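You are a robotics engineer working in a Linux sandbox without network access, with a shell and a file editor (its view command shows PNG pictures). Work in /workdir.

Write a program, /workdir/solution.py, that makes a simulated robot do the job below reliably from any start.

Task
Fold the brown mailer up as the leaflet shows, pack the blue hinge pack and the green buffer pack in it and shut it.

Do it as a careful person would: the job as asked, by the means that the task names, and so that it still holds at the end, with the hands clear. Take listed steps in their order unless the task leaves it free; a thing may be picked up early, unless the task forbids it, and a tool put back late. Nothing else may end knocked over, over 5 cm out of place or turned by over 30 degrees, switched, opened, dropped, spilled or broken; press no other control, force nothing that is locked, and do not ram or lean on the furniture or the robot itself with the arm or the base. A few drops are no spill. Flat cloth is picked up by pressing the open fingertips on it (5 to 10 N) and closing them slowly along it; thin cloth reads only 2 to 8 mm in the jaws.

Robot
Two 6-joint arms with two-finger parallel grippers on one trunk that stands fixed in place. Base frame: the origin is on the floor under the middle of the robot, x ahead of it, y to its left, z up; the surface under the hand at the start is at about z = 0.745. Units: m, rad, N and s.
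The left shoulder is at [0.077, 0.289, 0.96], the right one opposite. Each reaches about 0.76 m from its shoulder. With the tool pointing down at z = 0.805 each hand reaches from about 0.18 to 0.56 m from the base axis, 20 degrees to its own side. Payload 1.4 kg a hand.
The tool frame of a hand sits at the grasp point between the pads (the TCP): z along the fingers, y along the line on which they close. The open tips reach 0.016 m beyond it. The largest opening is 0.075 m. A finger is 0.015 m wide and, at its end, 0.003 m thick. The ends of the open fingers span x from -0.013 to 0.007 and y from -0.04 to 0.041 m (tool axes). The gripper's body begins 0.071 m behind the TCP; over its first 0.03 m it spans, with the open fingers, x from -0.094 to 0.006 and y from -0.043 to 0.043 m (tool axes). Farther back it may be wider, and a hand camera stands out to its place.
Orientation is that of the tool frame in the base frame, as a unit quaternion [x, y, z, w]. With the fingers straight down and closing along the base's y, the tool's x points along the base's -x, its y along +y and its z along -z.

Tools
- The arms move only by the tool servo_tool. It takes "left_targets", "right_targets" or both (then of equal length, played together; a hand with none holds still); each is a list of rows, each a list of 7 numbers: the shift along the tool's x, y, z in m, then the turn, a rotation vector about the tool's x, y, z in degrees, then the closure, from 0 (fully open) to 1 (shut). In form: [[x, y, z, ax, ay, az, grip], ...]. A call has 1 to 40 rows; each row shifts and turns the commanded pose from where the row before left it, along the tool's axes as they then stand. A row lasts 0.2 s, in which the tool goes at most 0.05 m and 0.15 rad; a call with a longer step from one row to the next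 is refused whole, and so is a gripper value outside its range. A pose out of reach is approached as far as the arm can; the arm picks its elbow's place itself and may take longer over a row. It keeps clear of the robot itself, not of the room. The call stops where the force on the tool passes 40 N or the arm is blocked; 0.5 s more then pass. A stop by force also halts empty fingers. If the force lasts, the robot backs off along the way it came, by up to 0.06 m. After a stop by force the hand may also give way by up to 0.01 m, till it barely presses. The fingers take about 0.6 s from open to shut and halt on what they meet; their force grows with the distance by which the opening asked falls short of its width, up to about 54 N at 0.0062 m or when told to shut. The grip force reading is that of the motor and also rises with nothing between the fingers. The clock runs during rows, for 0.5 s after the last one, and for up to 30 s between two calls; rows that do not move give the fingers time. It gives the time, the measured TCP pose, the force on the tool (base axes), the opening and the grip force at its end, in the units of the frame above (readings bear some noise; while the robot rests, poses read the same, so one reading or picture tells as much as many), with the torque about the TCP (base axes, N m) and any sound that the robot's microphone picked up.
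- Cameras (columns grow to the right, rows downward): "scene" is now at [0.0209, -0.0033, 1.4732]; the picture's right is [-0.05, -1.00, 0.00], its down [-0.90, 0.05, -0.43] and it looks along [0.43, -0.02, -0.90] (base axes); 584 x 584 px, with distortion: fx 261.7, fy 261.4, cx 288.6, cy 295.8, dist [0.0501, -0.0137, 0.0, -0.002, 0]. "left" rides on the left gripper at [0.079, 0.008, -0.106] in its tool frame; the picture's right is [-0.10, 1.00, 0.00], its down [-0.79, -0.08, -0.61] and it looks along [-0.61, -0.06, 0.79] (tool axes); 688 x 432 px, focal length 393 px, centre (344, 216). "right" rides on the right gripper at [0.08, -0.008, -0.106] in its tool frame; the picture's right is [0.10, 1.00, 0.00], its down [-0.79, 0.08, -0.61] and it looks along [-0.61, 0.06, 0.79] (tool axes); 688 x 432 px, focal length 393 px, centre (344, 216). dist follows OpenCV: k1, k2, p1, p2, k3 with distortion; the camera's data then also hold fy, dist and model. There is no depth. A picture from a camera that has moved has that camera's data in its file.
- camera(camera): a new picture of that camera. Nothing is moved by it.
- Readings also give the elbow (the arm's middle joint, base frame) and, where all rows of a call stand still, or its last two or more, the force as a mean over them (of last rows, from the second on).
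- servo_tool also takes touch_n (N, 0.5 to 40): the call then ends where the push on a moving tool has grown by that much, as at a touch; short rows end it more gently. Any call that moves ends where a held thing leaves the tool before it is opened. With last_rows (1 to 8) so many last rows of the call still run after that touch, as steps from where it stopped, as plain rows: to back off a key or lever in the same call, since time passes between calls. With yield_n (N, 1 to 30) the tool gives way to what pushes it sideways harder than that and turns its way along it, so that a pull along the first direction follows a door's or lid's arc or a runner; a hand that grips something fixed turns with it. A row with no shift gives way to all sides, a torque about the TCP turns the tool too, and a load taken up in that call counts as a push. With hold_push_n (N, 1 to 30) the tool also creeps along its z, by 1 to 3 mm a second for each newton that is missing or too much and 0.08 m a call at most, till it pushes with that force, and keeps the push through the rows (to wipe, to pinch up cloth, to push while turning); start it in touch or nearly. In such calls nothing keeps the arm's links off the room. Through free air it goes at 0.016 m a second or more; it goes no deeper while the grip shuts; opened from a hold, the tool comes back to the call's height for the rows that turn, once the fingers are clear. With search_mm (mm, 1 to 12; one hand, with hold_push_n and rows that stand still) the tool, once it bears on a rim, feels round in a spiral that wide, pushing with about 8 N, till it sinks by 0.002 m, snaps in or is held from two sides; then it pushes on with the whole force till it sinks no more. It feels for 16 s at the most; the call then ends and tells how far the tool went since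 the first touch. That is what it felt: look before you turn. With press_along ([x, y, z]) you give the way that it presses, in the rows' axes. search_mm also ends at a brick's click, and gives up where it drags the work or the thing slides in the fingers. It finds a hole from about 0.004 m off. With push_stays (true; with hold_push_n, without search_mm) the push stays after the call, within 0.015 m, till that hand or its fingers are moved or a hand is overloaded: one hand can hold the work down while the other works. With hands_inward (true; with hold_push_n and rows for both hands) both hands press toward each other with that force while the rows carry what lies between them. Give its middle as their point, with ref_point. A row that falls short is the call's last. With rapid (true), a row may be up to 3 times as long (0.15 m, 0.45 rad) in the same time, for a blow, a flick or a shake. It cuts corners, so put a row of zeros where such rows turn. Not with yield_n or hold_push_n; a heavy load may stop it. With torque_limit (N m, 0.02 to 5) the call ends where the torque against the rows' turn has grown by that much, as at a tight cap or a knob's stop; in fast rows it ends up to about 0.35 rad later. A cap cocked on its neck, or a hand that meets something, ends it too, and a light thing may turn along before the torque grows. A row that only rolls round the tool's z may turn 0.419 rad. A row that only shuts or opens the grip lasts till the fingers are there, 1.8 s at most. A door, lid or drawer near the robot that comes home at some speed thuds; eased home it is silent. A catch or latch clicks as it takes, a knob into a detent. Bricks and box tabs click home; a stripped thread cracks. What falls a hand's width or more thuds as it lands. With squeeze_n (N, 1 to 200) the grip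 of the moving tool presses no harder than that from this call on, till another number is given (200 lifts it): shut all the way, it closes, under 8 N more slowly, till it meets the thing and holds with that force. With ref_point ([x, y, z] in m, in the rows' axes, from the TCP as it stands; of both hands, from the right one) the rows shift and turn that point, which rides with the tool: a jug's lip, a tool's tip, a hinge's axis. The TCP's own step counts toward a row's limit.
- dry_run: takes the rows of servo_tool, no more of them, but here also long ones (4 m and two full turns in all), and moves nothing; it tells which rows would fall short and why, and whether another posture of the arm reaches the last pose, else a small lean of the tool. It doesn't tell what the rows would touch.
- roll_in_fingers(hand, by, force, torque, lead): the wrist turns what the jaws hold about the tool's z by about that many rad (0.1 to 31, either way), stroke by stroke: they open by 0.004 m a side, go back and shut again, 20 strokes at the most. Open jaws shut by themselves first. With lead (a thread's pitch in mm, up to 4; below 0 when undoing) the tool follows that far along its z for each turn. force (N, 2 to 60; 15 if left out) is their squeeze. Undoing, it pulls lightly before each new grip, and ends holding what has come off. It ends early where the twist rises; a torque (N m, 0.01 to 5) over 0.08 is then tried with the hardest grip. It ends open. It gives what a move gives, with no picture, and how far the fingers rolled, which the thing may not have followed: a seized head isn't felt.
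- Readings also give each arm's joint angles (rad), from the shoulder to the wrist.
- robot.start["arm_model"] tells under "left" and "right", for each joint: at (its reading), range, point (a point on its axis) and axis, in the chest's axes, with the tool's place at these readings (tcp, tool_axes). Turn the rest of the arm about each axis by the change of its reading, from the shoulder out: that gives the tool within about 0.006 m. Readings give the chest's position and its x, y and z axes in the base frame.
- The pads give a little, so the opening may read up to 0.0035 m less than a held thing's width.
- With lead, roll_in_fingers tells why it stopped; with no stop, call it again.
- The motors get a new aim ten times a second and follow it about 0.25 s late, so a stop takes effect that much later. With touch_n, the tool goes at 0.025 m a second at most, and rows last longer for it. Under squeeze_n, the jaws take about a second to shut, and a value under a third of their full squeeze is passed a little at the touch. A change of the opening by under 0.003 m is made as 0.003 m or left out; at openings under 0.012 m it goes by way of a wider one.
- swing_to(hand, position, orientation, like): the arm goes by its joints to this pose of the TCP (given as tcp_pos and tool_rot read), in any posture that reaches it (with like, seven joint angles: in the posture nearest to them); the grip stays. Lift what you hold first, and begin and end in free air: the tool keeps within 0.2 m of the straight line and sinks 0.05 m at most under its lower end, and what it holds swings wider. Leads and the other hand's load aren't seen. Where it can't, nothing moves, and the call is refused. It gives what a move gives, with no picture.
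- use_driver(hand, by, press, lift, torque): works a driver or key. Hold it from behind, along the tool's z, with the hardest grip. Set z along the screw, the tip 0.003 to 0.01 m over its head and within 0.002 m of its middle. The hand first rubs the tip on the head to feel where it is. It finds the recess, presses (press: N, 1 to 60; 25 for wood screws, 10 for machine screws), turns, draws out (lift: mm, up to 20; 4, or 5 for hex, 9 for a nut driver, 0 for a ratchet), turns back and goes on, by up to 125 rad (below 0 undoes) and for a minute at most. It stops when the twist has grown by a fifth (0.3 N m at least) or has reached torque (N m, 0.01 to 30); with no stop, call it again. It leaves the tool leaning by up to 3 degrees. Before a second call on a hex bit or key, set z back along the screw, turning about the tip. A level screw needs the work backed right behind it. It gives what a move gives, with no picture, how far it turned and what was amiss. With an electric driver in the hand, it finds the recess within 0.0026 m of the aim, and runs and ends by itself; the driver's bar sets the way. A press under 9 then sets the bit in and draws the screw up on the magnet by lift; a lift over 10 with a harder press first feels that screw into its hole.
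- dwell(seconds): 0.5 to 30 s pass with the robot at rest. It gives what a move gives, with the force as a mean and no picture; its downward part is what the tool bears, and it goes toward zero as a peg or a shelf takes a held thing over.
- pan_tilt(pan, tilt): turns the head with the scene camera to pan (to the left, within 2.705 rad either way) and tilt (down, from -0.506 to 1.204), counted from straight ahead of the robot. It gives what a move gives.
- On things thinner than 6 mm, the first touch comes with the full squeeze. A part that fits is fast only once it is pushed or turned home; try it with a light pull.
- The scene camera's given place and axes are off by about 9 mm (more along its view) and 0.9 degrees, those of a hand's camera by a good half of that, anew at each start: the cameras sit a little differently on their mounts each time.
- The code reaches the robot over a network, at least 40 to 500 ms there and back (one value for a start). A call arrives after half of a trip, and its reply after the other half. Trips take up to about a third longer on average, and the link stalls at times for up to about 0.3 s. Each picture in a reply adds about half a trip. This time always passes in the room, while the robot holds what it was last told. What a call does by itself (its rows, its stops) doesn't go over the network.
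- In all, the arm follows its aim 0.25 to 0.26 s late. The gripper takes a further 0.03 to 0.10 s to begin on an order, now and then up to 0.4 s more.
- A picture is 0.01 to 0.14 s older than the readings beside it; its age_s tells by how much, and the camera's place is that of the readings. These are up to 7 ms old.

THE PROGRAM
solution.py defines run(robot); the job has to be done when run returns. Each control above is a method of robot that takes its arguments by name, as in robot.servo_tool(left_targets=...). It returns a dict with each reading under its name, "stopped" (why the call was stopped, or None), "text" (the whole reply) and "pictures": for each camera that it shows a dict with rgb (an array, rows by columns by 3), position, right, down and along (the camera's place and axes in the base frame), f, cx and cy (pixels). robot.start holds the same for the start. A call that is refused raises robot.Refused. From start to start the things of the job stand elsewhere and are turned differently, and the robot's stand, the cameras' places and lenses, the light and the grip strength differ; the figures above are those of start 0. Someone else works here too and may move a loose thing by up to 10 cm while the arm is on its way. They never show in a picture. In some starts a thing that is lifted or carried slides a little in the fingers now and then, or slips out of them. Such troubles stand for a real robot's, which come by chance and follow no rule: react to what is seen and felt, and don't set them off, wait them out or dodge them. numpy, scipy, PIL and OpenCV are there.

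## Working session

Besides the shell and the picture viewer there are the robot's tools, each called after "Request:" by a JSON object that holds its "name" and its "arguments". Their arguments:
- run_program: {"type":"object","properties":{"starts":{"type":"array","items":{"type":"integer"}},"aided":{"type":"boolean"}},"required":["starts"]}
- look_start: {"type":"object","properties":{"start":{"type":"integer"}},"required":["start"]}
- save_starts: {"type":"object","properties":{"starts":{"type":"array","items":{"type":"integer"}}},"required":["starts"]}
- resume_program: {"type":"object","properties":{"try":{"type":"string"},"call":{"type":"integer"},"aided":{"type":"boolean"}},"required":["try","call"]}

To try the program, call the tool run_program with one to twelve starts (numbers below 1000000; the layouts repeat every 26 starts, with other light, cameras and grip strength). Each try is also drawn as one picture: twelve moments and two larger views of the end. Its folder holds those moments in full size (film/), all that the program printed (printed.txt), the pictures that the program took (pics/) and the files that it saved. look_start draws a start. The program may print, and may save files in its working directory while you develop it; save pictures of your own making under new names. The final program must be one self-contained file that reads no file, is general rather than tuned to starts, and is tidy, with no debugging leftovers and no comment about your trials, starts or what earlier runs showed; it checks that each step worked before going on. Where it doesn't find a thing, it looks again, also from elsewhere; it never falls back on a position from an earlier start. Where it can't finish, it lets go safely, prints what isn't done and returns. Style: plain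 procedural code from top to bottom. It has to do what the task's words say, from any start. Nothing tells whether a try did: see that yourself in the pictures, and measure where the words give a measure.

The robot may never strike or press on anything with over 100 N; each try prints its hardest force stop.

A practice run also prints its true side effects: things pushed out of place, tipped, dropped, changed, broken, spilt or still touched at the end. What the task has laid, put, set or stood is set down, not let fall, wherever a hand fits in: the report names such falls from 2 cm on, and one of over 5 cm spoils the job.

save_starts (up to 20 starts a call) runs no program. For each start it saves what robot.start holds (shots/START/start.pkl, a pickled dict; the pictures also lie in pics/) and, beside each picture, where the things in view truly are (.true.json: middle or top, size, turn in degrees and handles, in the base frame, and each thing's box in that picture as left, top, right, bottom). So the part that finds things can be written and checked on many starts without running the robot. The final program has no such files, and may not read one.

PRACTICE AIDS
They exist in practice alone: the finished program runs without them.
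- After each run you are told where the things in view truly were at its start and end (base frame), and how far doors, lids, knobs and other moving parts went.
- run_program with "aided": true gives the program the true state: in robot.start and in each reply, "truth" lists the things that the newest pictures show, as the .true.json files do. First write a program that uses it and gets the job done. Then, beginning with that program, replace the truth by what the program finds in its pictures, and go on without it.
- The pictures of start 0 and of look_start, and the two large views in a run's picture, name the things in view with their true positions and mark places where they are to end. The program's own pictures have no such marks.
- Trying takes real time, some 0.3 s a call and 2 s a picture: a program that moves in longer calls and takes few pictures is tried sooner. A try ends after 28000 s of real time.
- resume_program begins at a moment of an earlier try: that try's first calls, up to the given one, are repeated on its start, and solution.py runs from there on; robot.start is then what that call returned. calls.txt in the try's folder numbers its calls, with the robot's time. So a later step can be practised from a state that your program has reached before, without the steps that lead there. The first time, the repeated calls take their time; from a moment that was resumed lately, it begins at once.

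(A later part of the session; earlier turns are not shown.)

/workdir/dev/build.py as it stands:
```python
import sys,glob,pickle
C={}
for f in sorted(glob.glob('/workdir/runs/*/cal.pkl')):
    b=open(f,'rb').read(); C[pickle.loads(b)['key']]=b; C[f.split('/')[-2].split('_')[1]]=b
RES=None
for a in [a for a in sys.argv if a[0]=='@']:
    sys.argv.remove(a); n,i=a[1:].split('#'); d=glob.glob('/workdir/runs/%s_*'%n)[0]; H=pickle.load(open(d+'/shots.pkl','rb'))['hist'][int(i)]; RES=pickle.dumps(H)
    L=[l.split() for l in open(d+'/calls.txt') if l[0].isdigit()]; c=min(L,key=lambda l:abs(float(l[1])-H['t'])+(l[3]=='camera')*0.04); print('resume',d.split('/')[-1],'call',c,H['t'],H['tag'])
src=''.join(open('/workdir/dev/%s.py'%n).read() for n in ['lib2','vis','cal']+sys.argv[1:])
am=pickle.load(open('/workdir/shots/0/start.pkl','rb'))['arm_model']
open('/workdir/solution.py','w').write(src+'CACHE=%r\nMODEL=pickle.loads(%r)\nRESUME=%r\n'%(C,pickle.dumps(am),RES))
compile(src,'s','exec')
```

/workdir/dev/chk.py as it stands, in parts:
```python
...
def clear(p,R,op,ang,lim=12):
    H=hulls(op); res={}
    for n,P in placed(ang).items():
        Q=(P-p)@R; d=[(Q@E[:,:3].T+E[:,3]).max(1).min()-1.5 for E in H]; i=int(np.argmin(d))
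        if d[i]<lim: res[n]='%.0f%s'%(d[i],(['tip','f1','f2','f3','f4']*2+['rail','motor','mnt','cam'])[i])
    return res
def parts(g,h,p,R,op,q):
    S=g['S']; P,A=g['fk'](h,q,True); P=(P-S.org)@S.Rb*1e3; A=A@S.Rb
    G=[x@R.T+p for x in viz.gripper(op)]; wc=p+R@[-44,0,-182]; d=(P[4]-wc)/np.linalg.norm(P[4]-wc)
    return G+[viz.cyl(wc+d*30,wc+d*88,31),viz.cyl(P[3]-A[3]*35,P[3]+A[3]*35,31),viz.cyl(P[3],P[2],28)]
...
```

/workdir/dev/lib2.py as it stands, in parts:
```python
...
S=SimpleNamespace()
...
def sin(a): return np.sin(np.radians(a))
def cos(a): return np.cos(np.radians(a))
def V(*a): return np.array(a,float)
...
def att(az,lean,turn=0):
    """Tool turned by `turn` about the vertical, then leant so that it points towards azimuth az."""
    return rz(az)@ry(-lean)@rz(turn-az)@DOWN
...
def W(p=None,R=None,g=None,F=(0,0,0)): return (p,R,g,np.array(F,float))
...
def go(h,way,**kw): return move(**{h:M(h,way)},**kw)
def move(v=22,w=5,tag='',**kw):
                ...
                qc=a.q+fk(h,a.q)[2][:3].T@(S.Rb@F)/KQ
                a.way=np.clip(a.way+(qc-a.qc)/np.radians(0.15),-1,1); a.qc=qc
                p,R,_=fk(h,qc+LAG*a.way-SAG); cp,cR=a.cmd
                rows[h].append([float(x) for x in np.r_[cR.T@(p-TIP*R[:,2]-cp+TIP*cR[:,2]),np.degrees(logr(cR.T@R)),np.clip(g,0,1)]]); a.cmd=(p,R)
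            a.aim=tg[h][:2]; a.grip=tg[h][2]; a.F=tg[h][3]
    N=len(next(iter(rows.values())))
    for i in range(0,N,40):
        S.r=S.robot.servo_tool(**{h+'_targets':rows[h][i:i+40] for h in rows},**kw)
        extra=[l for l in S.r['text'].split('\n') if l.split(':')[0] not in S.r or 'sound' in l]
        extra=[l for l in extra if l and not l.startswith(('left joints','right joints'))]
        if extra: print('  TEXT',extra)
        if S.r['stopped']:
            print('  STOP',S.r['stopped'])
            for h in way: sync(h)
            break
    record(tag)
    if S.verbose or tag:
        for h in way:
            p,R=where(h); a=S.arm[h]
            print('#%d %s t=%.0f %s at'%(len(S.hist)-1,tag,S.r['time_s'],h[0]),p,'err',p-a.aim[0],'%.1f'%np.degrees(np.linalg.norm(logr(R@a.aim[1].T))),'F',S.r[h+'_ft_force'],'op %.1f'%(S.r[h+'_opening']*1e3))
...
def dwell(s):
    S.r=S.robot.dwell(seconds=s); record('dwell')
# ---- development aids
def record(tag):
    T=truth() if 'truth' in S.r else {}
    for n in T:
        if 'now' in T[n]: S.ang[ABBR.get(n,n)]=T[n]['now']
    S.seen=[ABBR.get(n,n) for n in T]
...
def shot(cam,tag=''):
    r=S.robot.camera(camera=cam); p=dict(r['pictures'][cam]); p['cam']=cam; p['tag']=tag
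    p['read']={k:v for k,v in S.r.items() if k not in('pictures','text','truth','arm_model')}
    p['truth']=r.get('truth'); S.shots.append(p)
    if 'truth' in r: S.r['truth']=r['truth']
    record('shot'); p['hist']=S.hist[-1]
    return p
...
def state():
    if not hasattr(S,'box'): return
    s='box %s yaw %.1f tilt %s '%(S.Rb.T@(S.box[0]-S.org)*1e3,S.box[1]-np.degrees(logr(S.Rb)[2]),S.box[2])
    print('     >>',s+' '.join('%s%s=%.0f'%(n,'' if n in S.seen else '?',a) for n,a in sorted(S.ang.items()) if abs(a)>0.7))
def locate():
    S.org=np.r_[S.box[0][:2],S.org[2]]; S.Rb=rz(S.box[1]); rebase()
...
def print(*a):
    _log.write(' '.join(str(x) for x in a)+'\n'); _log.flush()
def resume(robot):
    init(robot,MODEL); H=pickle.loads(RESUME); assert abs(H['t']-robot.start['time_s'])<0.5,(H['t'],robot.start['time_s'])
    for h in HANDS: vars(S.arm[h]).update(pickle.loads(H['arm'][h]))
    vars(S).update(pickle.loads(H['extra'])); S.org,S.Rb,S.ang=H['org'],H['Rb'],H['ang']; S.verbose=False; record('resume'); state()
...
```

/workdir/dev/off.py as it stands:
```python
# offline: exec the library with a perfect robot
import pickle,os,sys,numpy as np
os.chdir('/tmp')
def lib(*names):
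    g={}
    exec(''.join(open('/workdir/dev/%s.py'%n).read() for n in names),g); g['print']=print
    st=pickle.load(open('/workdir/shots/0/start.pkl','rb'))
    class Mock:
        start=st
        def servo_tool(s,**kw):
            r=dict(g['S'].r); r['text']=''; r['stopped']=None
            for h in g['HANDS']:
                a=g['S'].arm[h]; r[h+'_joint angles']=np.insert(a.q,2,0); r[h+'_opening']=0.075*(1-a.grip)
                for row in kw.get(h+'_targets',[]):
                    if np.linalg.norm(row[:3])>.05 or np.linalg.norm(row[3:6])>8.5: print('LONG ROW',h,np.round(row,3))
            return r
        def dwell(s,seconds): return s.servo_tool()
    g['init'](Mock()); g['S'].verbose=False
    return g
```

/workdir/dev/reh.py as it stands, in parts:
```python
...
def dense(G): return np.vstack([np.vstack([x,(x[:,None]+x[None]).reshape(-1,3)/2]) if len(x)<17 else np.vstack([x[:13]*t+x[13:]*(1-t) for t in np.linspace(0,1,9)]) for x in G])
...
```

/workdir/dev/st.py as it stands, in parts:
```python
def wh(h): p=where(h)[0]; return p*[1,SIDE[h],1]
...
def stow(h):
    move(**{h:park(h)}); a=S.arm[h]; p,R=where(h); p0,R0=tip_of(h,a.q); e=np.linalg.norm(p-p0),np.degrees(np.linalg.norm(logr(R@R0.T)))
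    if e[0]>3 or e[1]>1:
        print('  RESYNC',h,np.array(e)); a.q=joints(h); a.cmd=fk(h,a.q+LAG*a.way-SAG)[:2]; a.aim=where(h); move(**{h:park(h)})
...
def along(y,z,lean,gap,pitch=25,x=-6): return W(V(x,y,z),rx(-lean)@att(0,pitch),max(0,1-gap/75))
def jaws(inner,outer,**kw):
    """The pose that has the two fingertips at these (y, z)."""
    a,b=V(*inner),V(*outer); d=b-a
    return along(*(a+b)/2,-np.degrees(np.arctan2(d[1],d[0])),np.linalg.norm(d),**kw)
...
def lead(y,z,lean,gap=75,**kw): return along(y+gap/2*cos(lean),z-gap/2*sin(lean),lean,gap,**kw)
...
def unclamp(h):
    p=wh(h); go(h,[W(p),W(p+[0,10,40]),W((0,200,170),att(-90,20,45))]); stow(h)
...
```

```bash
cd /workdir; dev/l.sh
```

```text
== /workdir/runs/036_start2
 RESYNC left [3.6 0.7]
 RESYNC right [17.6 10.6] | box=-4 -5 0 0 0
#12 under t=340 l at [-7 203 45] err [-1 0 2] 0 F [1 0 -1] op 0 | box=0 0 0 0 0
#13 level t=344 l at [-5 87 66] err [1 -2 11] 2 F [-1 4 2] op 56 | lI=32 lO=95 lT=41 lbe=105 lfe=105 | box=1 -2 0 0 0 lbe=103 lfe=103
#18 on ears t=359 r at [1 -93 74] err [1 -1 1] 1 F [-2 -1 7] op 75 | box=1 -3 0 0 0
#19 clamped t=361 r at [2 -98 58] err [2 -6 -10] 4 F [-3 -2 22] op 24 | F=87 lI=30 lO=90 lT=47 lW=-3 lbe=90 lfe=90 rbe=70 rfe=68 | box=1 -3 1 0 0
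#21 roll t=363 l at [-1 85 60] err [5 -4 11] 2 F [-2 3 3] op 53 | box=1 -3 0 0 0 lI=39 lT=53
#22 roll t=364 l at [2 87 52] err [8 -3 14] 2 F [-3 3 6] op 42 | box=2 -3 0 0 0 lI=59 lT=59
#23 roll t=365 l at [2 91 45] err [8 -5 15] 2 F [-2 3 5] op 33 | box=2 -4 0 0 0 lI=77 lT=62
#24 roll t=366 l at [4 94 38] err [10 -10 14] 3 F [0 0 3] op 22 | lI=97 lT=64
#25 pinch t=367 l at [4 101 36] err [10 -3 12] 3 F [2 -3 6] op 12 | F=85 lI=111 lT=67
#27 open t=368 l at [3 96 35] err [9 -8 11] 2 F [1 0 2] op 30 | box=2 -4 1 0 0 lI=96 lT=60
#28 up t=370 l at [-6 96 128] err [1 0 3] 0 F [0 1 -1] op 30 | B=91 box=2 -3 1 0 0 lI=88 lT=55
 RESYNC right [3.4 0.8] | B=82 F=81 box=2 -3 0 0 0 lI=59 lO=52 lT=35 lW=-1 lbe=81 lfe=80 rbe=68
```

```bash
cd /workdir; cat > dev/e14.py <<'E'
def main(robot):
    resume(robot); h='left'
    for w in [along(104.5,34,5,0),along(104.5,34,5,0)[:3]+(V(0,0,-12),),along(104.5,30,5,0)[:3]+(V(0,0,-22),),along(104.5,28,15,0)[:3]+(V(0,0,-22),),along(104.5,20,15,0)[:3]+(V(0,0,-30),)]:
        go(h,w,v=4,w=2,tag='push')
    shot('scene'); shot('right'); shot('left'); go(h,W(wh(h)),tag='eased'); go('left',W(g=0.6),tag='open'); shot('scene'); state()
E
python3 dev/build.py st e14 @036#25
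```

```text
resume 036_start2 call ['133', '367.3', 's', 'servo_tool'] 367.3 pinch
```

Request:
{"name": "resume_program", "arguments": {"try": "036_start2", "call": 133, "aided": true}}

```text
start 2: the program ran to its end; ended at 377 s after 11 calls; force stops 1, the hardest at 40 N; side effects: spares mailer left side is still touched; spares mailer left inner is still touched; picture: runs/037_start2/film.png
truly, at the start (base frame, m): brown mailer middle [0.375, -0.025, 0.746], turned -90.0 degrees; blue hinge pack middle [0.44, 0.312, 0.755], turned 83.0 degrees; brown mailer inside top [0.379, -0.025, 0.748], turned -90.0 degrees; green buffer pack middle [0.389, -0.379, 0.754], turned -79.0 degrees; brown mailer left front ear middle [0.276, 0.11, 0.746], turned to -0.0 degrees (shut 90.0, open 0.0); brown mailer right front ear middle [0.276, -0.16, 0.746], turned to -0.0 degrees (shut 90.0, open 0.0); brown mailer front wall middle [0.275, -0.025, 0.746], turned to 0.0 degrees (shut 90.0, open 0.0); brown mailer left outer wall middle [0.375, 0.117, 0.746], turned to 0.0 degrees (shut 90.0, open 0.0); brown mailer right outer wall middle [0.375, -0.167, 0.746], turned to 0.0 degrees (shut 90.0, open 0.0); brown mailer right wall top middle [0.375, -0.205, 0.746], turned to 0.0 degrees (shut 90.0, open 0.0); brown mailer left wall top middle [0.375, 0.155, 0.746], turned to 0.0 degrees (shut 90.0, open 0.0); brown mailer right inner wall middle [0.375, -0.242, 0.746], turned to 0.0 degrees (shut 90.0, open 0.0); brown mailer left inner wall middle [0.375, 0.192, 0.746], turned to 0.0 degrees (shut 90.0, open 0.0); brown mailer right back ear middle [0.474, -0.16, 0.746], turned to 0.0 degrees (shut 90.0, open 0.0); brown mailer left back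 ear middle [0.474, 0.11, 0.746], turned to 0.0 degrees (shut 90.0, open 0.0); brown mailer back wall middle [0.476, -0.025, 0.746], turned to -0.0 degrees (shut 90.0, open 0.0)
truly, at the end (base frame, m): brown mailer middle [0.401, -0.026, 0.746], turned -90.0 degrees; blue hinge pack middle [0.439, 0.317, 0.755], turned 82.0 degrees; brown mailer inside top [0.405, -0.026, 0.748], turned -90.0 degrees; green buffer pack middle [0.389, -0.379, 0.754], turned -79.0 degrees; brown mailer left inner wall middle [0.4, 0.063, 0.79], turned to 95.6 degrees (shut 90.0, open 0.0); brown mailer left outer wall middle [0.4, 0.084, 0.781], turned to 87.8 degrees (shut 90.0, open 0.0); brown mailer left wall top middle [0.4, 0.082, 0.817], turned to 55.5 degrees (shut 90.0, open 0.0); brown mailer left front ear middle [0.361, 0.08, 0.782], turned to 89.3 degrees (shut 90.0, open 0.0); brown mailer right back ear middle [0.44, -0.139, 0.781], turned to 73.5 degrees (shut 90.0, open 0.0); brown mailer right front ear middle [0.359, -0.14, 0.782], turned to 70.6 degrees (shut 90.0, open 0.0); brown mailer right outer wall middle [0.401, -0.168, 0.747], turned to 0.1 degrees (shut 90.0, open 0.0); brown mailer right lid wing middle [0.475, -0.148, 0.88], turned to 0.0 degrees (shut 90.0, open 0.0); brown mailer right wall top middle [0.401, -0.205, 0.747], turned to 0.2 degrees (shut 90.0, open 0.0); brown mailer left lid wing middle [0.476, 0.097, 0.88], turned to -1.5 degrees (shut 90.0, open 0.0); brown mailer front wall middle [0.331, -0.026, 0.78], turned to 84.6 degrees (shut 90.0, open 0.0); brown mailer back wall middle [0.469, -0.025, 0.781], turned to 87.1 degrees (shut 90.0, open 0.0)
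truly, parts that move: brown mailer left front ear turns from 90 (shut) to 0 (open) degrees: -0 at the start, -0 to 104.9 on the way, 89.3 at the end; brown mailer right front ear turns from 90 (shut) to 0 (open) degrees: -0 at the start, -0 to 71.5 on the way, 70.6 at the end; brown mailer front wall turns from 90 (shut) to 0 (open) degrees: 0 at the start, 0 to 87.1 on the way, 84.6 at the end; brown mailer left outer wall turns from 90 (shut) to 0 (open) degrees: 0 at the start, 0 to 94.6 on the way, 87.8 at the end; brown mailer right outer wall turns from 90 (shut) to 0 (open) degrees: 0 at the start, 0 to 0.2 on the way, 0.1 at the end; brown mailer right wall top turns from 90 (shut) to 0 (open) degrees: 0 at the start, 0 to 0.3 on the way, 0.2 at the end; brown mailer left wall top turns from 90 (shut) to 0 (open) degrees: 0 at the start, 0 to 69.4 on the way, 55.5 at the end; brown mailer right inner wall turns from 90 (shut) to 0 (open) degrees: 0 at the start, 0 to 0.2 on the way, 0.2 at the end
```

```bash
cd /workdir; dev/l.sh; ls runs/037*/pics
```

```text
== /workdir/runs/037_start2
#1 push t=368 l at [0 103 38] err [6 -2 4] 3 F [2 -4 -6] op 10 | box=0 -2 1 1 0 lT=69
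#2 push t=370 l at [-2 104 36] err [4 0 2] 2 F [2 -6 11] op 10 | box=0 -2 0 1 0
#3 push t=371 l at [-6 106 32] err [0 1 2] 2 F [-2 -3 26] op 10
#4 push t=372 l at [-8 104 32] err [-2 -1 4] 4 F [2 -10 22] op 14 | lI=116 lT=55
 STOP stopped in row 2 (left hand): the force on the tool passed its limit at 40 N (the readings are from after the stop); the commanded pose is now the measured one
#5 push t=374 l at [-1 106 36] err [0 0 0] 0 F [2 -3 8] op 11 | box=0 -1 11 1 6 lI=111 lT=68 rbe=74 rfe=71
#9 eased t=375 l at [-1 107 36] err [0 0 0] 1 F [1 -3 4] op 10 | B=91 box=0 0 11 1 6
#10 open t=377 l at [-1 104 36] err [-1 -2 0] 0 F [1 0 2] op 30 | B=87 box=-0 7 0 1 0 lI=96 lO=88 lT=56
176_scene.json
176_scene.png
177_right.json
177_right.png
178_left.json
178_left.png
181_scene.json
181_scene.png
```

```bash
cd /workdir; python3 - <<'E'
import cv2,numpy as np
d='runs/037_start2/'
a=cv2.imread(d+'pics/177_right.png'); b=cv2.imread(d+'pics/178_left.png'); f=cv2.imread(d+'film.png'); print(f.shape)
cv2.imwrite('/tmp/m.png',np.hstack([a,b]))
E
```

```text
(1000, 1280, 3)
```

View /tmp/m.png

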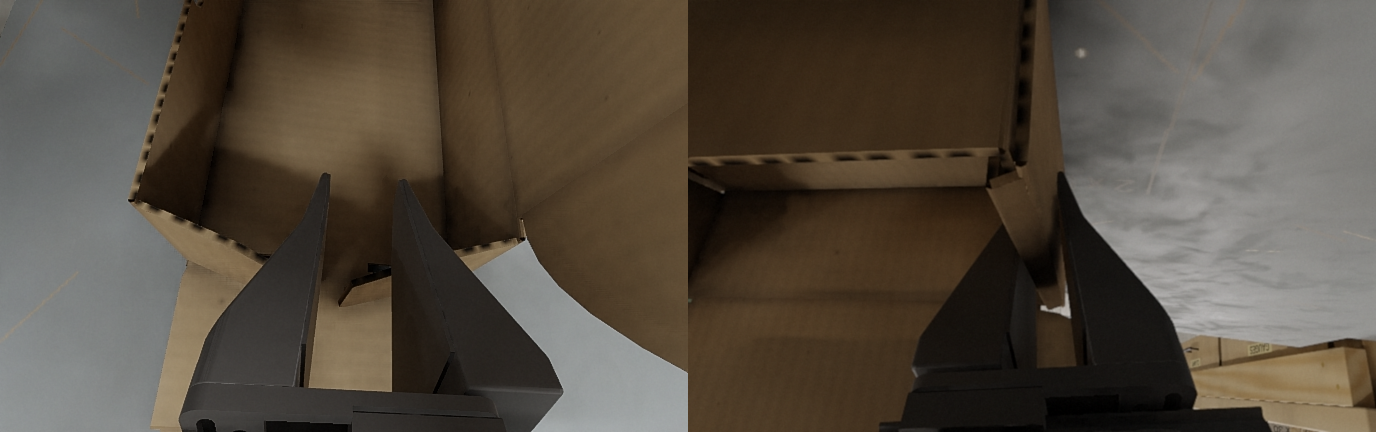

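```bash
cd /workdir; python3 - <<'E'
import sys; sys.path.insert(0,'dev')
import off,chk,reh,numpy as np
from scipy.spatial import cKDTree
g=off.lib('lib2','vis','cal','st'); W=g['W']; att=g['att']; S=g['S']
ang=dict(F=88,B=88,lfe=90,lbe=90,rfe=72,rbe=72,lO=90,lT=70,lI=105)
S.org=np.array([.405,-.03,.745])
for xl in (-6,-25):
  w=g['along'](102,26,5,16,x=xl); q,e=g['solve']('left',w[0],w[1],g['QMID'].copy()); L=reh.dense(chk.parts(g,'left',w[0],w[1],16,q))
  for x in (35,50):
   for az,lean,turn in ((-60,50,0),(-70,50,-45),(-70,50,-90),(-80,45,-90),(-75,55,-80),(-60,45,-60)):
    p,R,_,_=g['M']('right',W((x,-104,72),att(az,lean,turn),1)); q,e=g['solve']('right',p,R,g['QMID'].copy())
    print(xl,x,az,lean,turn,np.round(e),'hands %.0f'%cKDTree(L).query(reh.dense(chk.parts(g,'right',p,R,0,q)))[0].min(),chk.clear(p,R,0,ang))
E
```

```text
-6 35 -60 50 0 [0. 0.] hands 3 {'Lid': '-11rail', 'Tuck': '-5rail', 'lbe': '2tip', 'lO': '0tip', 'lT': '-3tip', 'lI': '-3tip'}
-6 35 -70 50 -45 [0. 0.] hands 1 {'F': '11cam', 'Lid': '-11rail', 'Tuck': '-3rail', 'lbe': '2tip', 'lO': '2tip', 'lT': '-3tip', 'lI': '-3tip', 'lW': '-1f3'}
-6 35 -70 50 -90 [0. 0.] hands 2 {'Lid': '9rail', 'lbe': '2tip', 'lO': '2tip', 'lT': '-3tip', 'lI': '-3tip'}
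-6 35 -80 45 -90 [0. 0.] hands 3 {'Lid': '-0rail', 'Tuck': '8rail', 'lbe': '3tip', 'lO': '2tip', 'lT': '-3tip', 'lI': '-3tip', 'lW': '5rail'}
-6 35 -75 55 -80 [0. 0.] hands 3 {'Lid': '4rail', 'Tuck': '4rail', 'lbe': '2tip', 'lO': '2tip', 'lT': '-3tip', 'lI': '-3tip'}
-6 35 -60 45 -60 [0. 0.] hands 1 {'F': '12cam', 'Lid': '-4rail', 'Tuck': '-4rail', 'lbe': '2tip', 'lO': '2tip', 'lT': '-3tip', 'lI': '-3tip', 'lW': '3f3'}
-6 50 -60 50 0 [0. 0.] hands 2 {'B': '8tip', 'Lid': '-11rail', 'Tuck': '-1rail', 'lbe': '0tip', 'lO': '0tip', 'lT': '-3tip', 'lI': '-3tip', 'lW': '8f1'}
-6 50 -70 50 -45 [0. 0.] hands 2 {'B': '11tip', 'Lid': '-11rail', 'Tuck': '-7rail', 'lbe': '1tip', 'lO': '2tip', 'lT': '-3tip', 'lI': '-3tip', 'lW': '-6f4'}
-6 50 -70 50 -90 [0. 0.] hands 2 {'B': '12tip', 'Lid': '-2rail', 'Tuck': '10rail', 'lbe': '2tip', 'lO': '2tip', 'lT': '-3tip', 'lI': '-3tip', 'lW': '7rail'}
-6 50 -80 45 -90 [0. 0.] hands 1 {'Lid': '-11rail', 'Tuck': '-7rail', 'lbe': '3tip', 'lO': '3tip', 'lT': '-3tip', 'lI': '-3tip', 'lW': '-5rail'}
-6 50 -75 55 -80 [0. 0.] hands 3 {'Lid': '-8rail', 'Tuck': '-8rail', 'lbe': '2tip', 'lO': '2tip', 'lT': '-3tip', 'lI': '-3tip', 'lW': '3f3'}
-6 50 -60 45 -60 [0. 0.] hands 1 {'Lid': '-11rail', 'Tuck': '-11rail', 'lbe': '1tip', 'lO': '1tip', 'lT': '-3tip', 'lI': '-3tip', 'lW': '-7f4'}
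-25 35 -60 50 0 [0. 0.] hands 4 {'Lid': '-11rail', 'Tuck': '-5rail', 'lbe': '2tip', 'lO': '0tip', 'lT': '-3tip', 'lI': '-3tip'}
-25 35 -70 50 -45 [0. 0.] hands 2 {'F': '11cam', 'Lid': '-11rail', 'Tuck': '-3rail', 'lbe': '2tip', 'lO': '2tip', 'lT': '-3tip', 'lI': '-3tip', 'lW': '-1f3'}
-25 35 -70 50 -90 [0. 0.] hands 1 {'Lid': '9rail', 'lbe': '2tip', 'lO': '2tip', 'lT': '-3tip', 'lI': '-3tip'}
-25 35 -80 45 -90 [0. 0.] hands 2 {'Lid': '-0rail', 'Tuck': '8rail', 'lbe': '3tip', 'lO': '2tip', 'lT': '-3tip', 'lI': '-3tip', 'lW': '5rail'}
-25 35 -75 55 -80 [0. 0.] hands 3 {'Lid': '4rail', 'Tuck': '4rail', 'lbe': '2tip', 'lO': '2tip', 'lT': '-3tip', 'lI': '-3tip'}
-25 35 -60 45 -60 [0. 0.] hands 2 {'F': '12cam', 'Lid': '-4rail', 'Tuck': '-4rail', 'lbe': '2tip', 'lO': '2tip', 'lT': '-3tip', 'lI': '-3tip', 'lW': '3f3'}
-25 50 -60 50 0 [0. 0.] hands 4 {'B': '8tip', 'Lid': '-11rail', 'Tuck': '-1rail', 'lbe': '0tip', 'lO': '0tip', 'lT': '-3tip', 'lI': '-3tip', 'lW': '8f1'}
-25 50 -70 50 -45 [0. 0.] hands 6 {'B': '11tip', 'Lid': '-11rail', 'Tuck': '-7rail', 'lbe': '1tip', 'lO': '2tip', 'lT': '-3tip', 'lI': '-3tip', 'lW': '-6f4'}
-25 50 -70 50 -90 [0. 0.] hands 2 {'B': '12tip', 'Lid': '-2rail', 'Tuck': '10rail', 'lbe': '2tip', 'lO': '2tip', 'lT': '-3tip', 'lI': '-3tip', 'lW': '7rail'}
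-25 50 -80 45 -90 [0. 0.] hands 1 {'Lid': '-11rail', 'Tuck': '-7rail', 'lbe': '3tip', 'lO': '3tip', 'lT': '-3tip', 'lI': '-3tip', 'lW': '-5rail'}
-25 50 -75 55 -80 [0. 0.] hands 2 {'Lid': '-8rail', 'Tuck': '-8rail', 'lbe': '2tip', 'lO': '2tip', 'lT': '-3tip', 'lI': '-3tip', 'lW': '3f3'}
-25 50 -60 45 -60 [0. 0.] hands 1 {'Lid': '-11rail', 'Tuck': '-11rail', 'lbe': '1tip', 'lO': '1tip', 'lT': '-3tip', 'lI': '-3tip', 'lW': '-7f4'}
```

```bash
cd /workdir; cat > dev/e14.py <<'E'
def main(robot):
    resume(robot); h='left'; P=lambda w,f:w[:3]+(V(0,0,-f),)
    go(h,jaws((76,66),(112,28)),v=6,w=3,tag='lean')
    for w in [lead(84,66,60,56),P(lead(84,60,60,56),4),P(lead(84,58,60,56),10),P(lead(84,58,60,56),16)]: go(h,w,v=4,w=3,tag='press')
    dwell(10); shot('left'); state()
    for w in [lead(80,62,55,54),jaws((72,50),(111,28)),jaws((76,38),(111,24)),jaws((84,28),(111,20)),jaws((92,22),(111,18)),jaws((98,20),(111,18))]: go(h,w,v=10,w=4,tag='roll')
    go(h,W(g=1),tag='pinch'); shot('left')
    go('left',W(g=0.6),tag='open'); shot('scene'); state()
E
python3 dev/build.py st e14 @036#22
```

```text
resume 036_start2 call ['130', '363.8', 's', 'servo_tool'] 363.8 roll
```

Request:
{"name": "resume_program", "arguments": {"try": "036_start2", "call": 130, "aided": true}}

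```text
start 2: the program ran to its end; ended at 393 s after 17 calls; force stops 0; side effects: spares mailer left inner is still touched; spares mailer right front ear is still touched; spares mailer right back ear is still touched; picture: runs/038_start2/film.png
truly, at the start (base frame, m): brown mailer middle [0.375, -0.025, 0.746], turned -90.0 degrees; blue hinge pack middle [0.44, 0.312, 0.755], turned 83.0 degrees; brown mailer inside top [0.379, -0.025, 0.748], turned -90.0 degrees; green buffer pack middle [0.389, -0.379, 0.754], turned -79.0 degrees; brown mailer left front ear middle [0.276, 0.11, 0.746], turned to -0.0 degrees (shut 90.0, open 0.0); brown mailer right front ear middle [0.276, -0.16, 0.746], turned to -0.0 degrees (shut 90.0, open 0.0); brown mailer front wall middle [0.275, -0.025, 0.746], turned to 0.0 degrees (shut 90.0, open 0.0); brown mailer left outer wall middle [0.375, 0.117, 0.746], turned to 0.0 degrees (shut 90.0, open 0.0); brown mailer right outer wall middle [0.375, -0.167, 0.746], turned to 0.0 degrees (shut 90.0, open 0.0); brown mailer right wall top middle [0.375, -0.205, 0.746], turned to 0.0 degrees (shut 90.0, open 0.0); brown mailer left wall top middle [0.375, 0.155, 0.746], turned to 0.0 degrees (shut 90.0, open 0.0); brown mailer right inner wall middle [0.375, -0.242, 0.746], turned to 0.0 degrees (shut 90.0, open 0.0); brown mailer left inner wall middle [0.375, 0.192, 0.746], turned to 0.0 degrees (shut 90.0, open 0.0); brown mailer right back ear middle [0.474, -0.16, 0.746], turned to 0.0 degrees (shut 90.0, open 0.0); brown mailer left back ear middle [0.474, 0.11, 0.746], turned to 0.0 degrees (shut 90.0, open 0.0); brown mailer back wall middle [0.476, -0.025, 0.746], turned to -0.0 degrees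 (shut 90.0, open 0.0)
truly, at the end (base frame, m): brown mailer middle [0.403, -0.035, 0.746], turned -91.0 degrees; blue hinge pack middle [0.439, 0.317, 0.755], turned 82.0 degrees; brown mailer inside top [0.407, -0.035, 0.748], turned -91.0 degrees; green buffer pack middle [0.389, -0.379, 0.754], turned -79.0 degrees; brown mailer left outer wall middle [0.406, 0.074, 0.781], turned to 88.9 degrees (shut 90.0, open 0.0); brown mailer left inner wall middle [0.405, 0.056, 0.784], turned to 73.5 degrees (shut 90.0, open 0.0); brown mailer left wall top middle [0.406, 0.071, 0.815], turned to 86.3 degrees (shut 90.0, open 0.0); brown mailer left front ear middle [0.366, 0.071, 0.782], turned to 89.4 degrees (shut 90.0, open 0.0); brown mailer right back ear middle [0.438, -0.15, 0.779], turned to 71.8 degrees (shut 90.0, open 0.0); brown mailer right front ear middle [0.359, -0.15, 0.782], turned to 68.0 degrees (shut 90.0, open 0.0); brown mailer right outer wall middle [0.4, -0.178, 0.747], turned to 0.2 degrees (shut 90.0, open 0.0); brown mailer right lid wing middle [0.466, -0.159, 0.881], turned to 0.0 degrees (shut 90.0, open 0.0); brown mailer right wall top middle [0.399, -0.215, 0.747], turned to 0.3 degrees (shut 90.0, open 0.0); brown mailer front wall middle [0.333, -0.033, 0.78], turned to 84.6 degrees (shut 90.0, open 0.0); brown mailer left lid wing middle [0.472, 0.086, 0.881], turned to -1.4 degrees (shut 90.0, open 0.0); brown mailer back wall middle [0.469, -0.037, 0.781], turned to 91.0 degrees (shut 90.0, open 0.0)
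truly, parts that move: brown mailer left front ear turns from 90 (shut) to 0 (open) degrees: -0 at the start, -0 to 104.9 on the way, 89.4 at the end; brown mailer right front ear turns from 90 (shut) to 0 (open) degrees: -0 at the start, -0 to 71.5 on the way, 68 at the end; brown mailer front wall turns from 90 (shut) to 0 (open) degrees: 0 at the start, 0 to 87.1 on the way, 84.6 at the end; brown mailer left outer wall turns from 90 (shut) to 0 (open) degrees: 0 at the start, 0 to 94.6 on the way, 88.9 at the end; brown mailer right outer wall turns from 90 (shut) to 0 (open) degrees: 0 at the start, 0 to 0.6 on the way, 0.2 at the end; brown mailer right wall top turns from 90 (shut) to 0 (open) degrees: 0 at the start, 0 to 0.3 on the way, 0.3 at the end; brown mailer left wall top turns from 90 (shut) to 0 (open) degrees: 0 at the start, 0 to 89.8 on the way, 86.3 at the end; brown mailer right inner wall turns from 90 (shut) to 0 (open) degrees: 0 at the start, 0 to 0.2 on the way, 0.2 at the end
```

```bash
cd /workdir; dev/l.sh; ls runs/038*/pics
```

```text
== /workdir/runs/038_start2
#1 lean t=366 l at [-5 91 52] err [1 -3 4] 1 F [0 0 2] op 52 | box=2 -3 1 0 0 lI=44 lT=55
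#2 press t=368 l at [-6 94 47] err [0 -4 6] 1 F [1 -1 1] op 55
#3 press t=369 l at [-6 96 41] err [0 -2 5] 1 F [-1 0 7] op 55 | F=85 box=2 -3 0 0 0 lI=53 lT=57
#4 press t=370 l at [-7 97 36] err [-1 -1 3] 0 F [0 -2 12] op 56 | B=91 lI=55 lT=64
#5 press t=371 l at [-11 98 32] err [-5 0 -2] 1 F [0 0 17] op 56 | lI=47 lT=74 lW=-1 | lI=38 lT=88 rbe=72
#8 roll t=383 l at [-6 93 45] err [0 -3 5] 1 F [1 0 1] op 55 | box=2 -3 1 0 0 lI=32
#9 roll t=385 l at [-1 88 45] err [5 -3 6] 1 F [-1 2 -0] op 46 | lI=34 lT=85
#10 roll t=386 l at [0 91 40] err [6 -3 9] 2 F [-1 -1 3] op 36 | box=2 -3 0 0 0 lI=52
#11 roll t=387 l at [0 94 35] err [6 -3 11] 2 F [-2 1 4] op 27 | lI=65 lT=90
 STOP stopped in row 2 (left hand): the held thing left the tool; the commanded pose is now the measured one
#12 roll t=389 l at [1 95 33] err [0 0 0] 0 F [0 -1 1] op 19 | box=2 -5 1 0 0 lI=78 lT=88
#13 roll t=390 l at [1 95 32] err [7 -9 13] 3 F [-3 4 7] op 18 | box=3 -5 0 0 0
#14 pinch t=391 l at [2 95 32] err [8 -9 13] 3 F [-3 3 7] op 18
#16 open t=392 l at [0 97 26] err [6 -7 7] 2 F [0 0 2] op 30 | box=2 -2 0 0 0 lI=74 lT=86
174_left.json
174_left.png
183_left.json
183_left.png
185_scene.json
185_scene.png
```

```bash
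cd /workdir; cat > dev/e14.py <<'E'
def tip_on(f,s): return 101-s*cos(f)-1.5*sin(f),69.5-s*sin(f)+1.5*cos(f)
def main(robot):
    resume(robot); h='left'
    unclamp('right'); shot('scene'); state()
    for w in [jaws(tip_on(25,45),(111,25)),jaws(tip_on(30,56),(111,20)),jaws(tip_on(45,56),(111,18)),jaws(tip_on(60,56),(111,15)),jaws(tip_on(72,56),(111,14)),jaws(tip_on(80,56),(109.5,12)),along(103,14,12,10)]: go(h,w,v=8,w=3,tag='roll')
    go(h,W(g=1),tag='pinch'); shot('left'); go(h,along(104.5,14,0,0),v=4,w=2,tag='upright')
    go('left',W(g=0.6),tag='open'); shot('scene'); state()
E
python3 dev/build.py st e14 @038#8
```

```text
resume 038_start2 call ['138', '383.0', 's', 'servo_tool'] 383.0 roll
```

Request:
{"name": "resume_program", "arguments": {"try": "038_start2", "call": 138, "aided": true}}

```text
start 2: the program ran to its end; ended at 405 s after 15 calls; force stops 0; side effects: none; picture: runs/039_start2/film.png
truly, at the start (base frame, m): brown mailer middle [0.375, -0.025, 0.746], turned -90.0 degrees; blue hinge pack middle [0.44, 0.312, 0.755], turned 83.0 degrees; brown mailer inside top [0.379, -0.025, 0.748], turned -90.0 degrees; green buffer pack middle [0.389, -0.379, 0.754], turned -79.0 degrees; brown mailer left front ear middle [0.276, 0.11, 0.746], turned to -0.0 degrees (shut 90.0, open 0.0); brown mailer right front ear middle [0.276, -0.16, 0.746], turned to -0.0 degrees (shut 90.0, open 0.0); brown mailer front wall middle [0.275, -0.025, 0.746], turned to 0.0 degrees (shut 90.0, open 0.0); brown mailer left outer wall middle [0.375, 0.117, 0.746], turned to 0.0 degrees (shut 90.0, open 0.0); brown mailer right outer wall middle [0.375, -0.167, 0.746], turned to 0.0 degrees (shut 90.0, open 0.0); brown mailer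 right wall top middle [0.375, -0.205, 0.746], turned to 0.0 degrees (shut 90.0, open 0.0); brown mailer left wall top middle [0.375, 0.155, 0.746], turned to 0.0 degrees (shut 90.0, open 0.0); brown mailer right inner wall middle [0.375, -0.242, 0.746], turned to 0.0 degrees (shut 90.0, open 0.0); brown mailer left inner wall middle [0.375, 0.192, 0.746], turned to 0.0 degrees (shut 90.0, open 0.0); brown mailer right back ear middle [0.474, -0.16, 0.746], turned to 0.0 degrees (shut 90.0, open 0.0); brown mailer left back ear middle [0.474, 0.11, 0.746], turned to 0.0 degrees (shut 90.0, open 0.0); brown mailer back wall middle [0.476, -0.025, 0.746], turned to -0.0 degrees (shut 90.0, open 0.0)
truly, at the end (base frame, m): brown mailer middle [0.407, -0.04, 0.746], turned -91.0 degrees; blue hinge pack middle [0.439, 0.317, 0.755], turned 82.0 degrees; brown mailer inside top [0.411, -0.04, 0.748], turned -91.0 degrees; green buffer pack middle [0.389, -0.379, 0.754], turned -79.0 degrees; brown mailer left outer wall middle [0.408, 0.069, 0.781], turned to 89.9 degrees (shut 90.0, open 0.0); brown mailer left inner wall middle [0.408, 0.062, 0.783], turned to 109.2 degrees (shut 90.0, open 0.0); brown mailer left front ear middle [0.369, 0.066, 0.782], turned to 89.6 degrees (shut 90.0, open 0.0); brown mailer left wall top middle [0.408, 0.066, 0.816], turned to 69.5 degrees (shut 90.0, open 0.0); brown mailer front wall middle [0.338, -0.039, 0.78], turned to 84.4 degrees (shut 90.0, open 0.0); brown mailer back wall middle [0.477, -0.04, 0.781], turned to 84.4 degrees (shut 90.0, open 0.0); brown mailer left lid wing middle [0.49, 0.082, 0.88], turned to -1.4 degrees (shut 90.0, open 0.0); brown mailer lid middle [0.488, -0.04, 0.879], turned to -0.8 degrees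 (shut 90.0, open 0.0); brown mailer right front ear middle [0.364, -0.155, 0.782], turned to 67.7 degrees (shut 90.0, open 0.0); brown mailer right back ear middle [0.448, -0.157, 0.782], turned to 67.2 degrees (shut 90.0, open 0.0); brown mailer tuck flap middle [0.498, -0.041, 0.973], turned to 0.0 degrees (shut 90.0, open 0.0); brown mailer right outer wall middle [0.406, -0.182, 0.747], turned to 0.1 degrees (shut 90.0, open 0.0)
truly, parts that move: brown mailer left front ear turns from 90 (shut) to 0 (open) degrees: -0 at the start, -0 to 89.9 on the way, 89.6 at the end; brown mailer right front ear turns from 90 (shut) to 0 (open) degrees: -0 at the start, -0 to 68.2 on the way, 67.7 at the end; brown mailer front wall turns from 90 (shut) to 0 (open) degrees: 0 at the start, 0 to 86.7 on the way, 84.4 at the end; brown mailer left outer wall turns from 90 (shut) to 0 (open) degrees: 0 at the start, 0 to 90.3 on the way, 89.9 at the end; brown mailer right outer wall turns from 90 (shut) to 0 (open) degrees: 0 at the start, 0 to 0.4 on the way, 0.1 at the end; brown mailer right wall top turns from 90 (shut) to 0 (open) degrees: 0 at the start, 0 to 0.3 on the way, 0.3 at the end; brown mailer left wall top turns from 90 (shut) to 0 (open) degrees: 0 at the start, 0 to 88.1 on the way, 69.5 at the end; brown mailer right inner wall turns from 90 (shut) to 0 (open) degrees: 0 at the start, 0 to 0.2 on the way, 0.2 at the end
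```

```bash
cd /workdir; dev/l.sh; ls runs/039*/pics
```

```text
== /workdir/runs/039_start2
#4 roll t=393 l at [-1 82 46] err [5 -3 8] 2 F [-1 0 1] op 58 | box=2 -5 0 0 0 lI=38 lO=89 lT=74
#5 roll t=394 l at [-1 78 37] err [5 -4 6] 1 F [0 1 2] op 64 | lI=42 lO=87 lT=78
#6 roll t=396 l at [-1 79 31] err [5 -6 7] 2 F [-1 1 1] op 52 | box=2 -7 0 0 0 lI=50 lT=82
#7 roll t=397 l at [0 83 28] err [6 -9 9] 2 F [-2 2 1] op 38 | box=3 -9 0 0 0 lI=63 lT=85
#8 roll t=398 l at [0 86 24] err [6 -10 8] 3 F [-2 0 2] op 29 | B=84 box=3 -10 0 0 0 lI=70 lO=89 lT=88
 STOP stopped in row 1 (left hand): the held thing left the tool; the commanded pose is now the measured one
#9 roll t=399 l at [1 90 23] err [0 0 0] 0 F [0 -1 1] op 20 | box=3 -11 1 0 0 lI=84 lT=83
#10 roll t=401 l at [0 93 24] err [6 -10 10] 3 F [2 -3 1] op 18 | box=4 -9 7 1 4 lI=90 lT=79
#11 pinch t=401 l at [1 93 24] err [7 -10 10] 3 F [1 -2 2] op 18
#13 upright t=404 l at [3 97 24] err [9 -8 10] 2 F [0 -1 5] op 8 | box=6 -9 4 0 2 lI=108 lT=72
#14 open t=405 l at [-2 100 17] err [4 -4 3] 1 F [0 0 1] op 30 | box=6 -7 0 0 0 lT=70
181_scene.json
181_scene.png
190_left.json
190_left.png
193_scene.json
193_scene.png
```

```bash
cd /workdir; cat > dev/e14.py <<'E'
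def main(robot):
    resume(robot); h='left'; P=lambda w,f:w[:3]+(V(0,0,-f),)
    shot('scene'); locate(); go('right',[W((0,60,150),att(-90,30,-20),0),W((-10,-20,50),att(-80,45,-30),0)]); shot('right'); stow('right')
    go(h,along(104.5,14,-8,30),v=8,w=3,tag='lean'); go(h,W(g=1),tag='pinch',squeeze_n=12); dwell(2); state()
    go(h,P(along(104.5,12,-8,0),10),v=4,tag='down'); go(h,P(along(104.5,10,-8,0),22),v=4,tag='down'); print(S.r['text'])
    go(h,along(104.5,14,-8,0)); go('left',W(g=0.6),tag='open',squeeze_n=200); go(h,W(wh(h)+[-10,0,100])); stow(h); shot('scene'); state()
    go('right',[W((0,60,150),att(-90,30,-20),0),W((-10,-20,50),att(-80,45,-30),0)]); shot('right'); stow('right')
E
python3 dev/build.py st e14 @039#14
```

```text
resume 039_start2 call ['152', '405.1', 's', 'servo_tool'] 405.1 open
```

Request:
{"name": "resume_program", "arguments": {"try": "039_start2", "call": 152, "aided": true}}

```text
start 2: the program ran to its end; ended at 443 s after 18 calls; force stops 0; side effects: none; picture: runs/040_start2/film.png
truly, at the start (base frame, m): brown mailer middle [0.375, -0.025, 0.746], turned -90.0 degrees; blue hinge pack middle [0.44, 0.312, 0.755], turned 83.0 degrees; brown mailer inside top [0.379, -0.025, 0.748], turned -90.0 degrees; green buffer pack middle [0.389, -0.379, 0.754], turned -79.0 degrees; brown mailer left front ear middle [0.276, 0.11, 0.746], turned to -0.0 degrees (shut 90.0, open 0.0); brown mailer right front ear middle [0.276, -0.16, 0.746], turned to -0.0 degrees (shut 90.0, open 0.0); brown mailer front wall middle [0.275, -0.025, 0.746], turned to 0.0 degrees (shut 90.0, open 0.0); brown mailer left outer wall middle [0.375, 0.117, 0.746], turned to 0.0 degrees (shut 90.0, open 0.0); brown mailer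 right outer wall middle [0.375, -0.167, 0.746], turned to 0.0 degrees (shut 90.0, open 0.0); brown mailer right wall top middle [0.375, -0.205, 0.746], turned to 0.0 degrees (shut 90.0, open 0.0); brown mailer left wall top middle [0.375, 0.155, 0.746], turned to 0.0 degrees (shut 90.0, open 0.0); brown mailer right inner wall middle [0.375, -0.242, 0.746], turned to 0.0 degrees (shut 90.0, open 0.0); brown mailer left inner wall middle [0.375, 0.192, 0.746], turned to 0.0 degrees (shut 90.0, open 0.0); brown mailer right back ear middle [0.474, -0.16, 0.746], turned to 0.0 degrees (shut 90.0, open 0.0); brown mailer left back ear middle [0.474, 0.11, 0.746], turned to 0.0 degrees (shut 90.0, open 0.0); brown mailer back wall middle [0.476, -0.025, 0.746], turned to -0.0 degrees (shut 90.0, open 0.0)
truly, at the end (base frame, m): brown mailer middle [0.407, -0.023, 0.746], turned -90.0 degrees; blue hinge pack middle [0.439, 0.317, 0.755], turned 82.0 degrees; brown mailer inside top [0.411, -0.023, 0.748], turned -90.0 degrees; green buffer pack middle [0.389, -0.379, 0.754], turned -79.0 degrees; brown mailer right inner wall middle [0.408, -0.24, 0.747], turned to 0.1 degrees (shut 90.0, open 0.0); brown mailer right wall top middle [0.408, -0.203, 0.747], turned to 0.1 degrees (shut 90.0, open 0.0); brown mailer right front ear middle [0.365, -0.141, 0.782], turned to 65.4 degrees (shut 90.0, open 0.0); brown mailer right outer wall middle [0.408, -0.166, 0.747], turned to 0.3 degrees (shut 90.0, open 0.0); brown mailer right lid wing middle [0.489, -0.146, 0.88], turned to -0.2 degrees (shut 90.0, open 0.0); brown mailer right back ear middle [0.45, -0.14, 0.782], turned to 67.2 degrees (shut 90.0, open 0.0); brown mailer left wall top middle [0.406, 0.082, 0.816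], turned to 72.6 degrees (shut 90.0, open 0.0); brown mailer left front ear middle [0.366, 0.081, 0.782], turned to 89.6 degrees (shut 90.0, open 0.0); brown mailer left lid wing middle [0.488, 0.1, 0.88], turned to -1.3 degrees (shut 90.0, open 0.0); brown mailer left outer wall middle [0.406, 0.085, 0.781], turned to 89.8 degrees (shut 90.0, open 0.0); brown mailer left inner wall middle [0.406, 0.078, 0.783], turned to 106.6 degrees (shut 90.0, open 0.0); brown mailer front wall middle [0.337, -0.024, 0.78], turned to 84.0 degrees (shut 90.0, open 0.0)
truly, parts that move: brown mailer left front ear turns from 90 (shut) to 0 (open) degrees: -0 at the start, -0 to 90.1 on the way, 89.6 at the end; brown mailer right front ear turns from 90 (shut) to 0 (open) degrees: -0 at the start, -0 to 68.2 on the way, 65.4 at the end; brown mailer front wall turns from 90 (shut) to 0 (open) degrees: 0 at the start, 0 to 84.4 on the way, 84 at the end; brown mailer left outer wall turns from 90 (shut) to 0 (open) degrees: 0 at the start, 0 to 90.4 on the way, 89.8 at the end; brown mailer right outer wall turns from 90 (shut) to 0 (open) degrees: 0 at the start, 0 to 2.9 on the way, 0.3 at the end; brown mailer right wall top turns from 90 (shut) to 0 (open) degrees: 0 at the start, 0 to 0.3 on the way, 0.1 at the end; brown mailer left wall top turns from 90 (shut) to 0 (open) degrees: 0 at the start, 0 to 88 on the way, 72.6 at the end; brown mailer right inner wall turns from 90 (shut) to 0 (open) degrees: 0 at the start, 0 to 0.2 on the way, 0.1 at the end
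```

```bash
cd /workdir; dev/l.sh; python3 - <<'E'
import cv2,numpy as np,glob
f=sorted(glob.glob('runs/040*/pics/*right.png')); cv2.imwrite('/tmp/m.png',np.hstack([cv2.imread(x) for x in f]))
E
```

```text
== /workdir/runs/040_start2
 RESYNC right [4.1 0.4]
#6 lean t=417 l at [-6 104 15] err [0 0 1] 0 F [-2 2 -0] op 30 | box=6 3 0 4 0 rfe=66
#7 pinch t=419 l at [-2 96 16] err [4 -8 2] 2 F [1 0 1] op 12 | box=2 -9 2 -1 1 lI=111
#9 down t=423 l at [-6 96 12] err [0 -8 0] 2 F [0 1 12] op 12 | box=1 -9 0 0 0 lI=108 lT=72
#10 down t=424 l at [-10 97 5] err [-4 -8 -5] 3 F [0 2 21] op 12 | box=0 -9 0 0 0 lI=106 lT=74
time_s: 424.4
left_tcp_pos: [0.3932 0.0551 0.7636]
left_tool_rot: [0.05 0.977 0.047 0.203]
left_ft_force: [-0.2 2.5 20.8]
left_moment: [-0.68 -0.15 -0.07]
left_opening: 0.0115
left_finger_force: 9.8
left_joint angles: [0.707 0.689 0.0 1.808 0.368 1.89 0.56]
left_elbow: [0.2032 0.1778 1.1641]
right_tcp_pos: [0.2808 -0.3978 0.9458]
right_tool_rot: [-0.008 1.0 0.012 -0.021]
right_ft_force: [0.3 -0.2 -0.7]
right_moment: [0.01 0.01 0.01]
right_opening: 0.0751
right_finger_force: 0.0
right_joint angles: [-0.356 0.093 0.0 1.874 1.223 1.564 -0.374]
right_elbow: [0.101 -0.3153 1.223]
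left joints allow a turn about the tool's z of: [2.793 -1.396]
chest position: [-0.0 0.0001 0.9602]
chest axes: [[1.0 0.0 0.0003] [0.0 1.0 0.0] [-0.0003 0.0 1.0]]
head pan tilt: [-0.052 1.094]
#12 open t=428 l at [-2 99 19] err [4 -5 5] 1 F [-1 0 -1] op 30 | box=4 -10 0 -2 0 lT=72 rO=3 | rO=0
```

View /tmp/m.png

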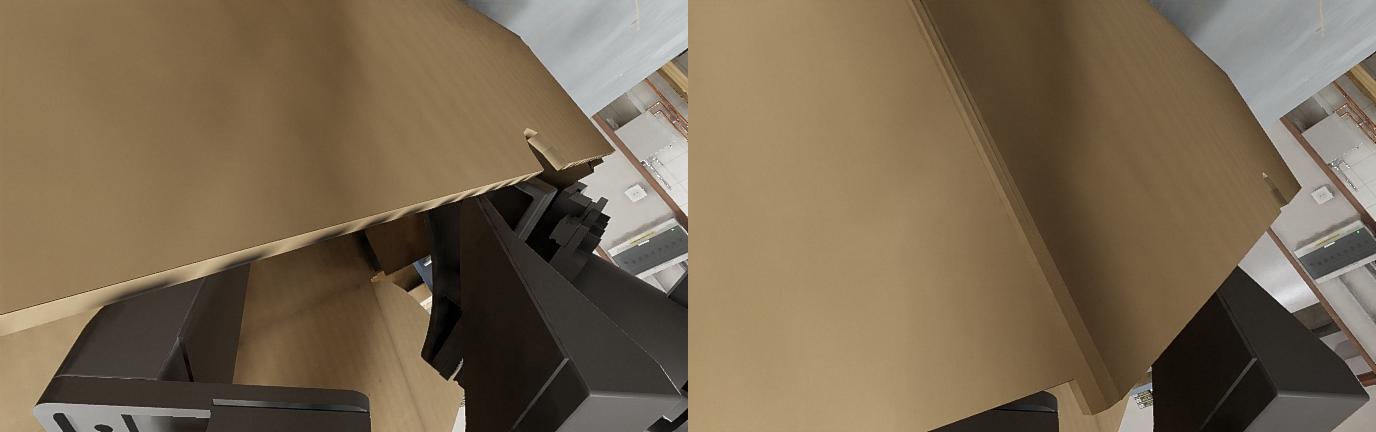

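```bash
cd /workdir; python3 - <<'E'
s=open('dev/lib2.py').read()
a=s.index("        extra=[l for l in S.r['text']"); b=s.index("        if S.r['stopped']:")
s=s[:a]+"        noise()\n"+s[b:]
s=s.replace("S.r=S.robot.dwell(seconds=s); record","S.r=S.robot.dwell(seconds=s); noise(); record")
s=s.replace("# ---- development aids","""# ---- development aids
def noise():
    extra=[l for l in S.r['text'].split('\\n') if l and not l.startswith(('time_s','left_','right_','left joints','right joints','chest','head pan','stopped'))]
    if extra: print('  TEXT',extra)""")
open('dev/lib2.py','w').write(s)
E
cat > dev/e14.py <<'E'
def tip_on(f,s): return 101-s*cos(f)-1.5*sin(f),69.5-s*sin(f)+1.5*cos(f)
def peek():
    shot('scene'); locate(); go('right',[W((0,100,160),att(-90,20,-90),0),W((0,-20,60),att(-90,20,-90),0)]); shot('right'); go('right',W((0,100,160))); stow('right')
def main(robot):
    resume(robot); h='left'
    unclamp('right'); shot('scene'); state()
    for w in [jaws(tip_on(25,45),(111,25)),jaws(tip_on(30,56),(111,20)),jaws(tip_on(45,56),(111,18)),jaws(tip_on(60,56),(111,15)),jaws(tip_on(72,56),(111,14)),jaws(tip_on(80,56),(109.5,12)),along(103,14,0,10)]: go(h,w,v=8,w=3,tag='roll')
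    go(h,W(g=1),tag='pinch'); go(h,along(104.5,14,-6,0),v=4,w=2,tag='upright')
    go('left',W(g=0.6),tag='open'); go(h,W(wh(h)+[-10,0,100])); stow(h); peek(); state()
E
python3 dev/build.py st e14 @038#8
```

```text
resume 038_start2 call ['138', '383.0', 's', 'servo_tool'] 383.0 roll
```

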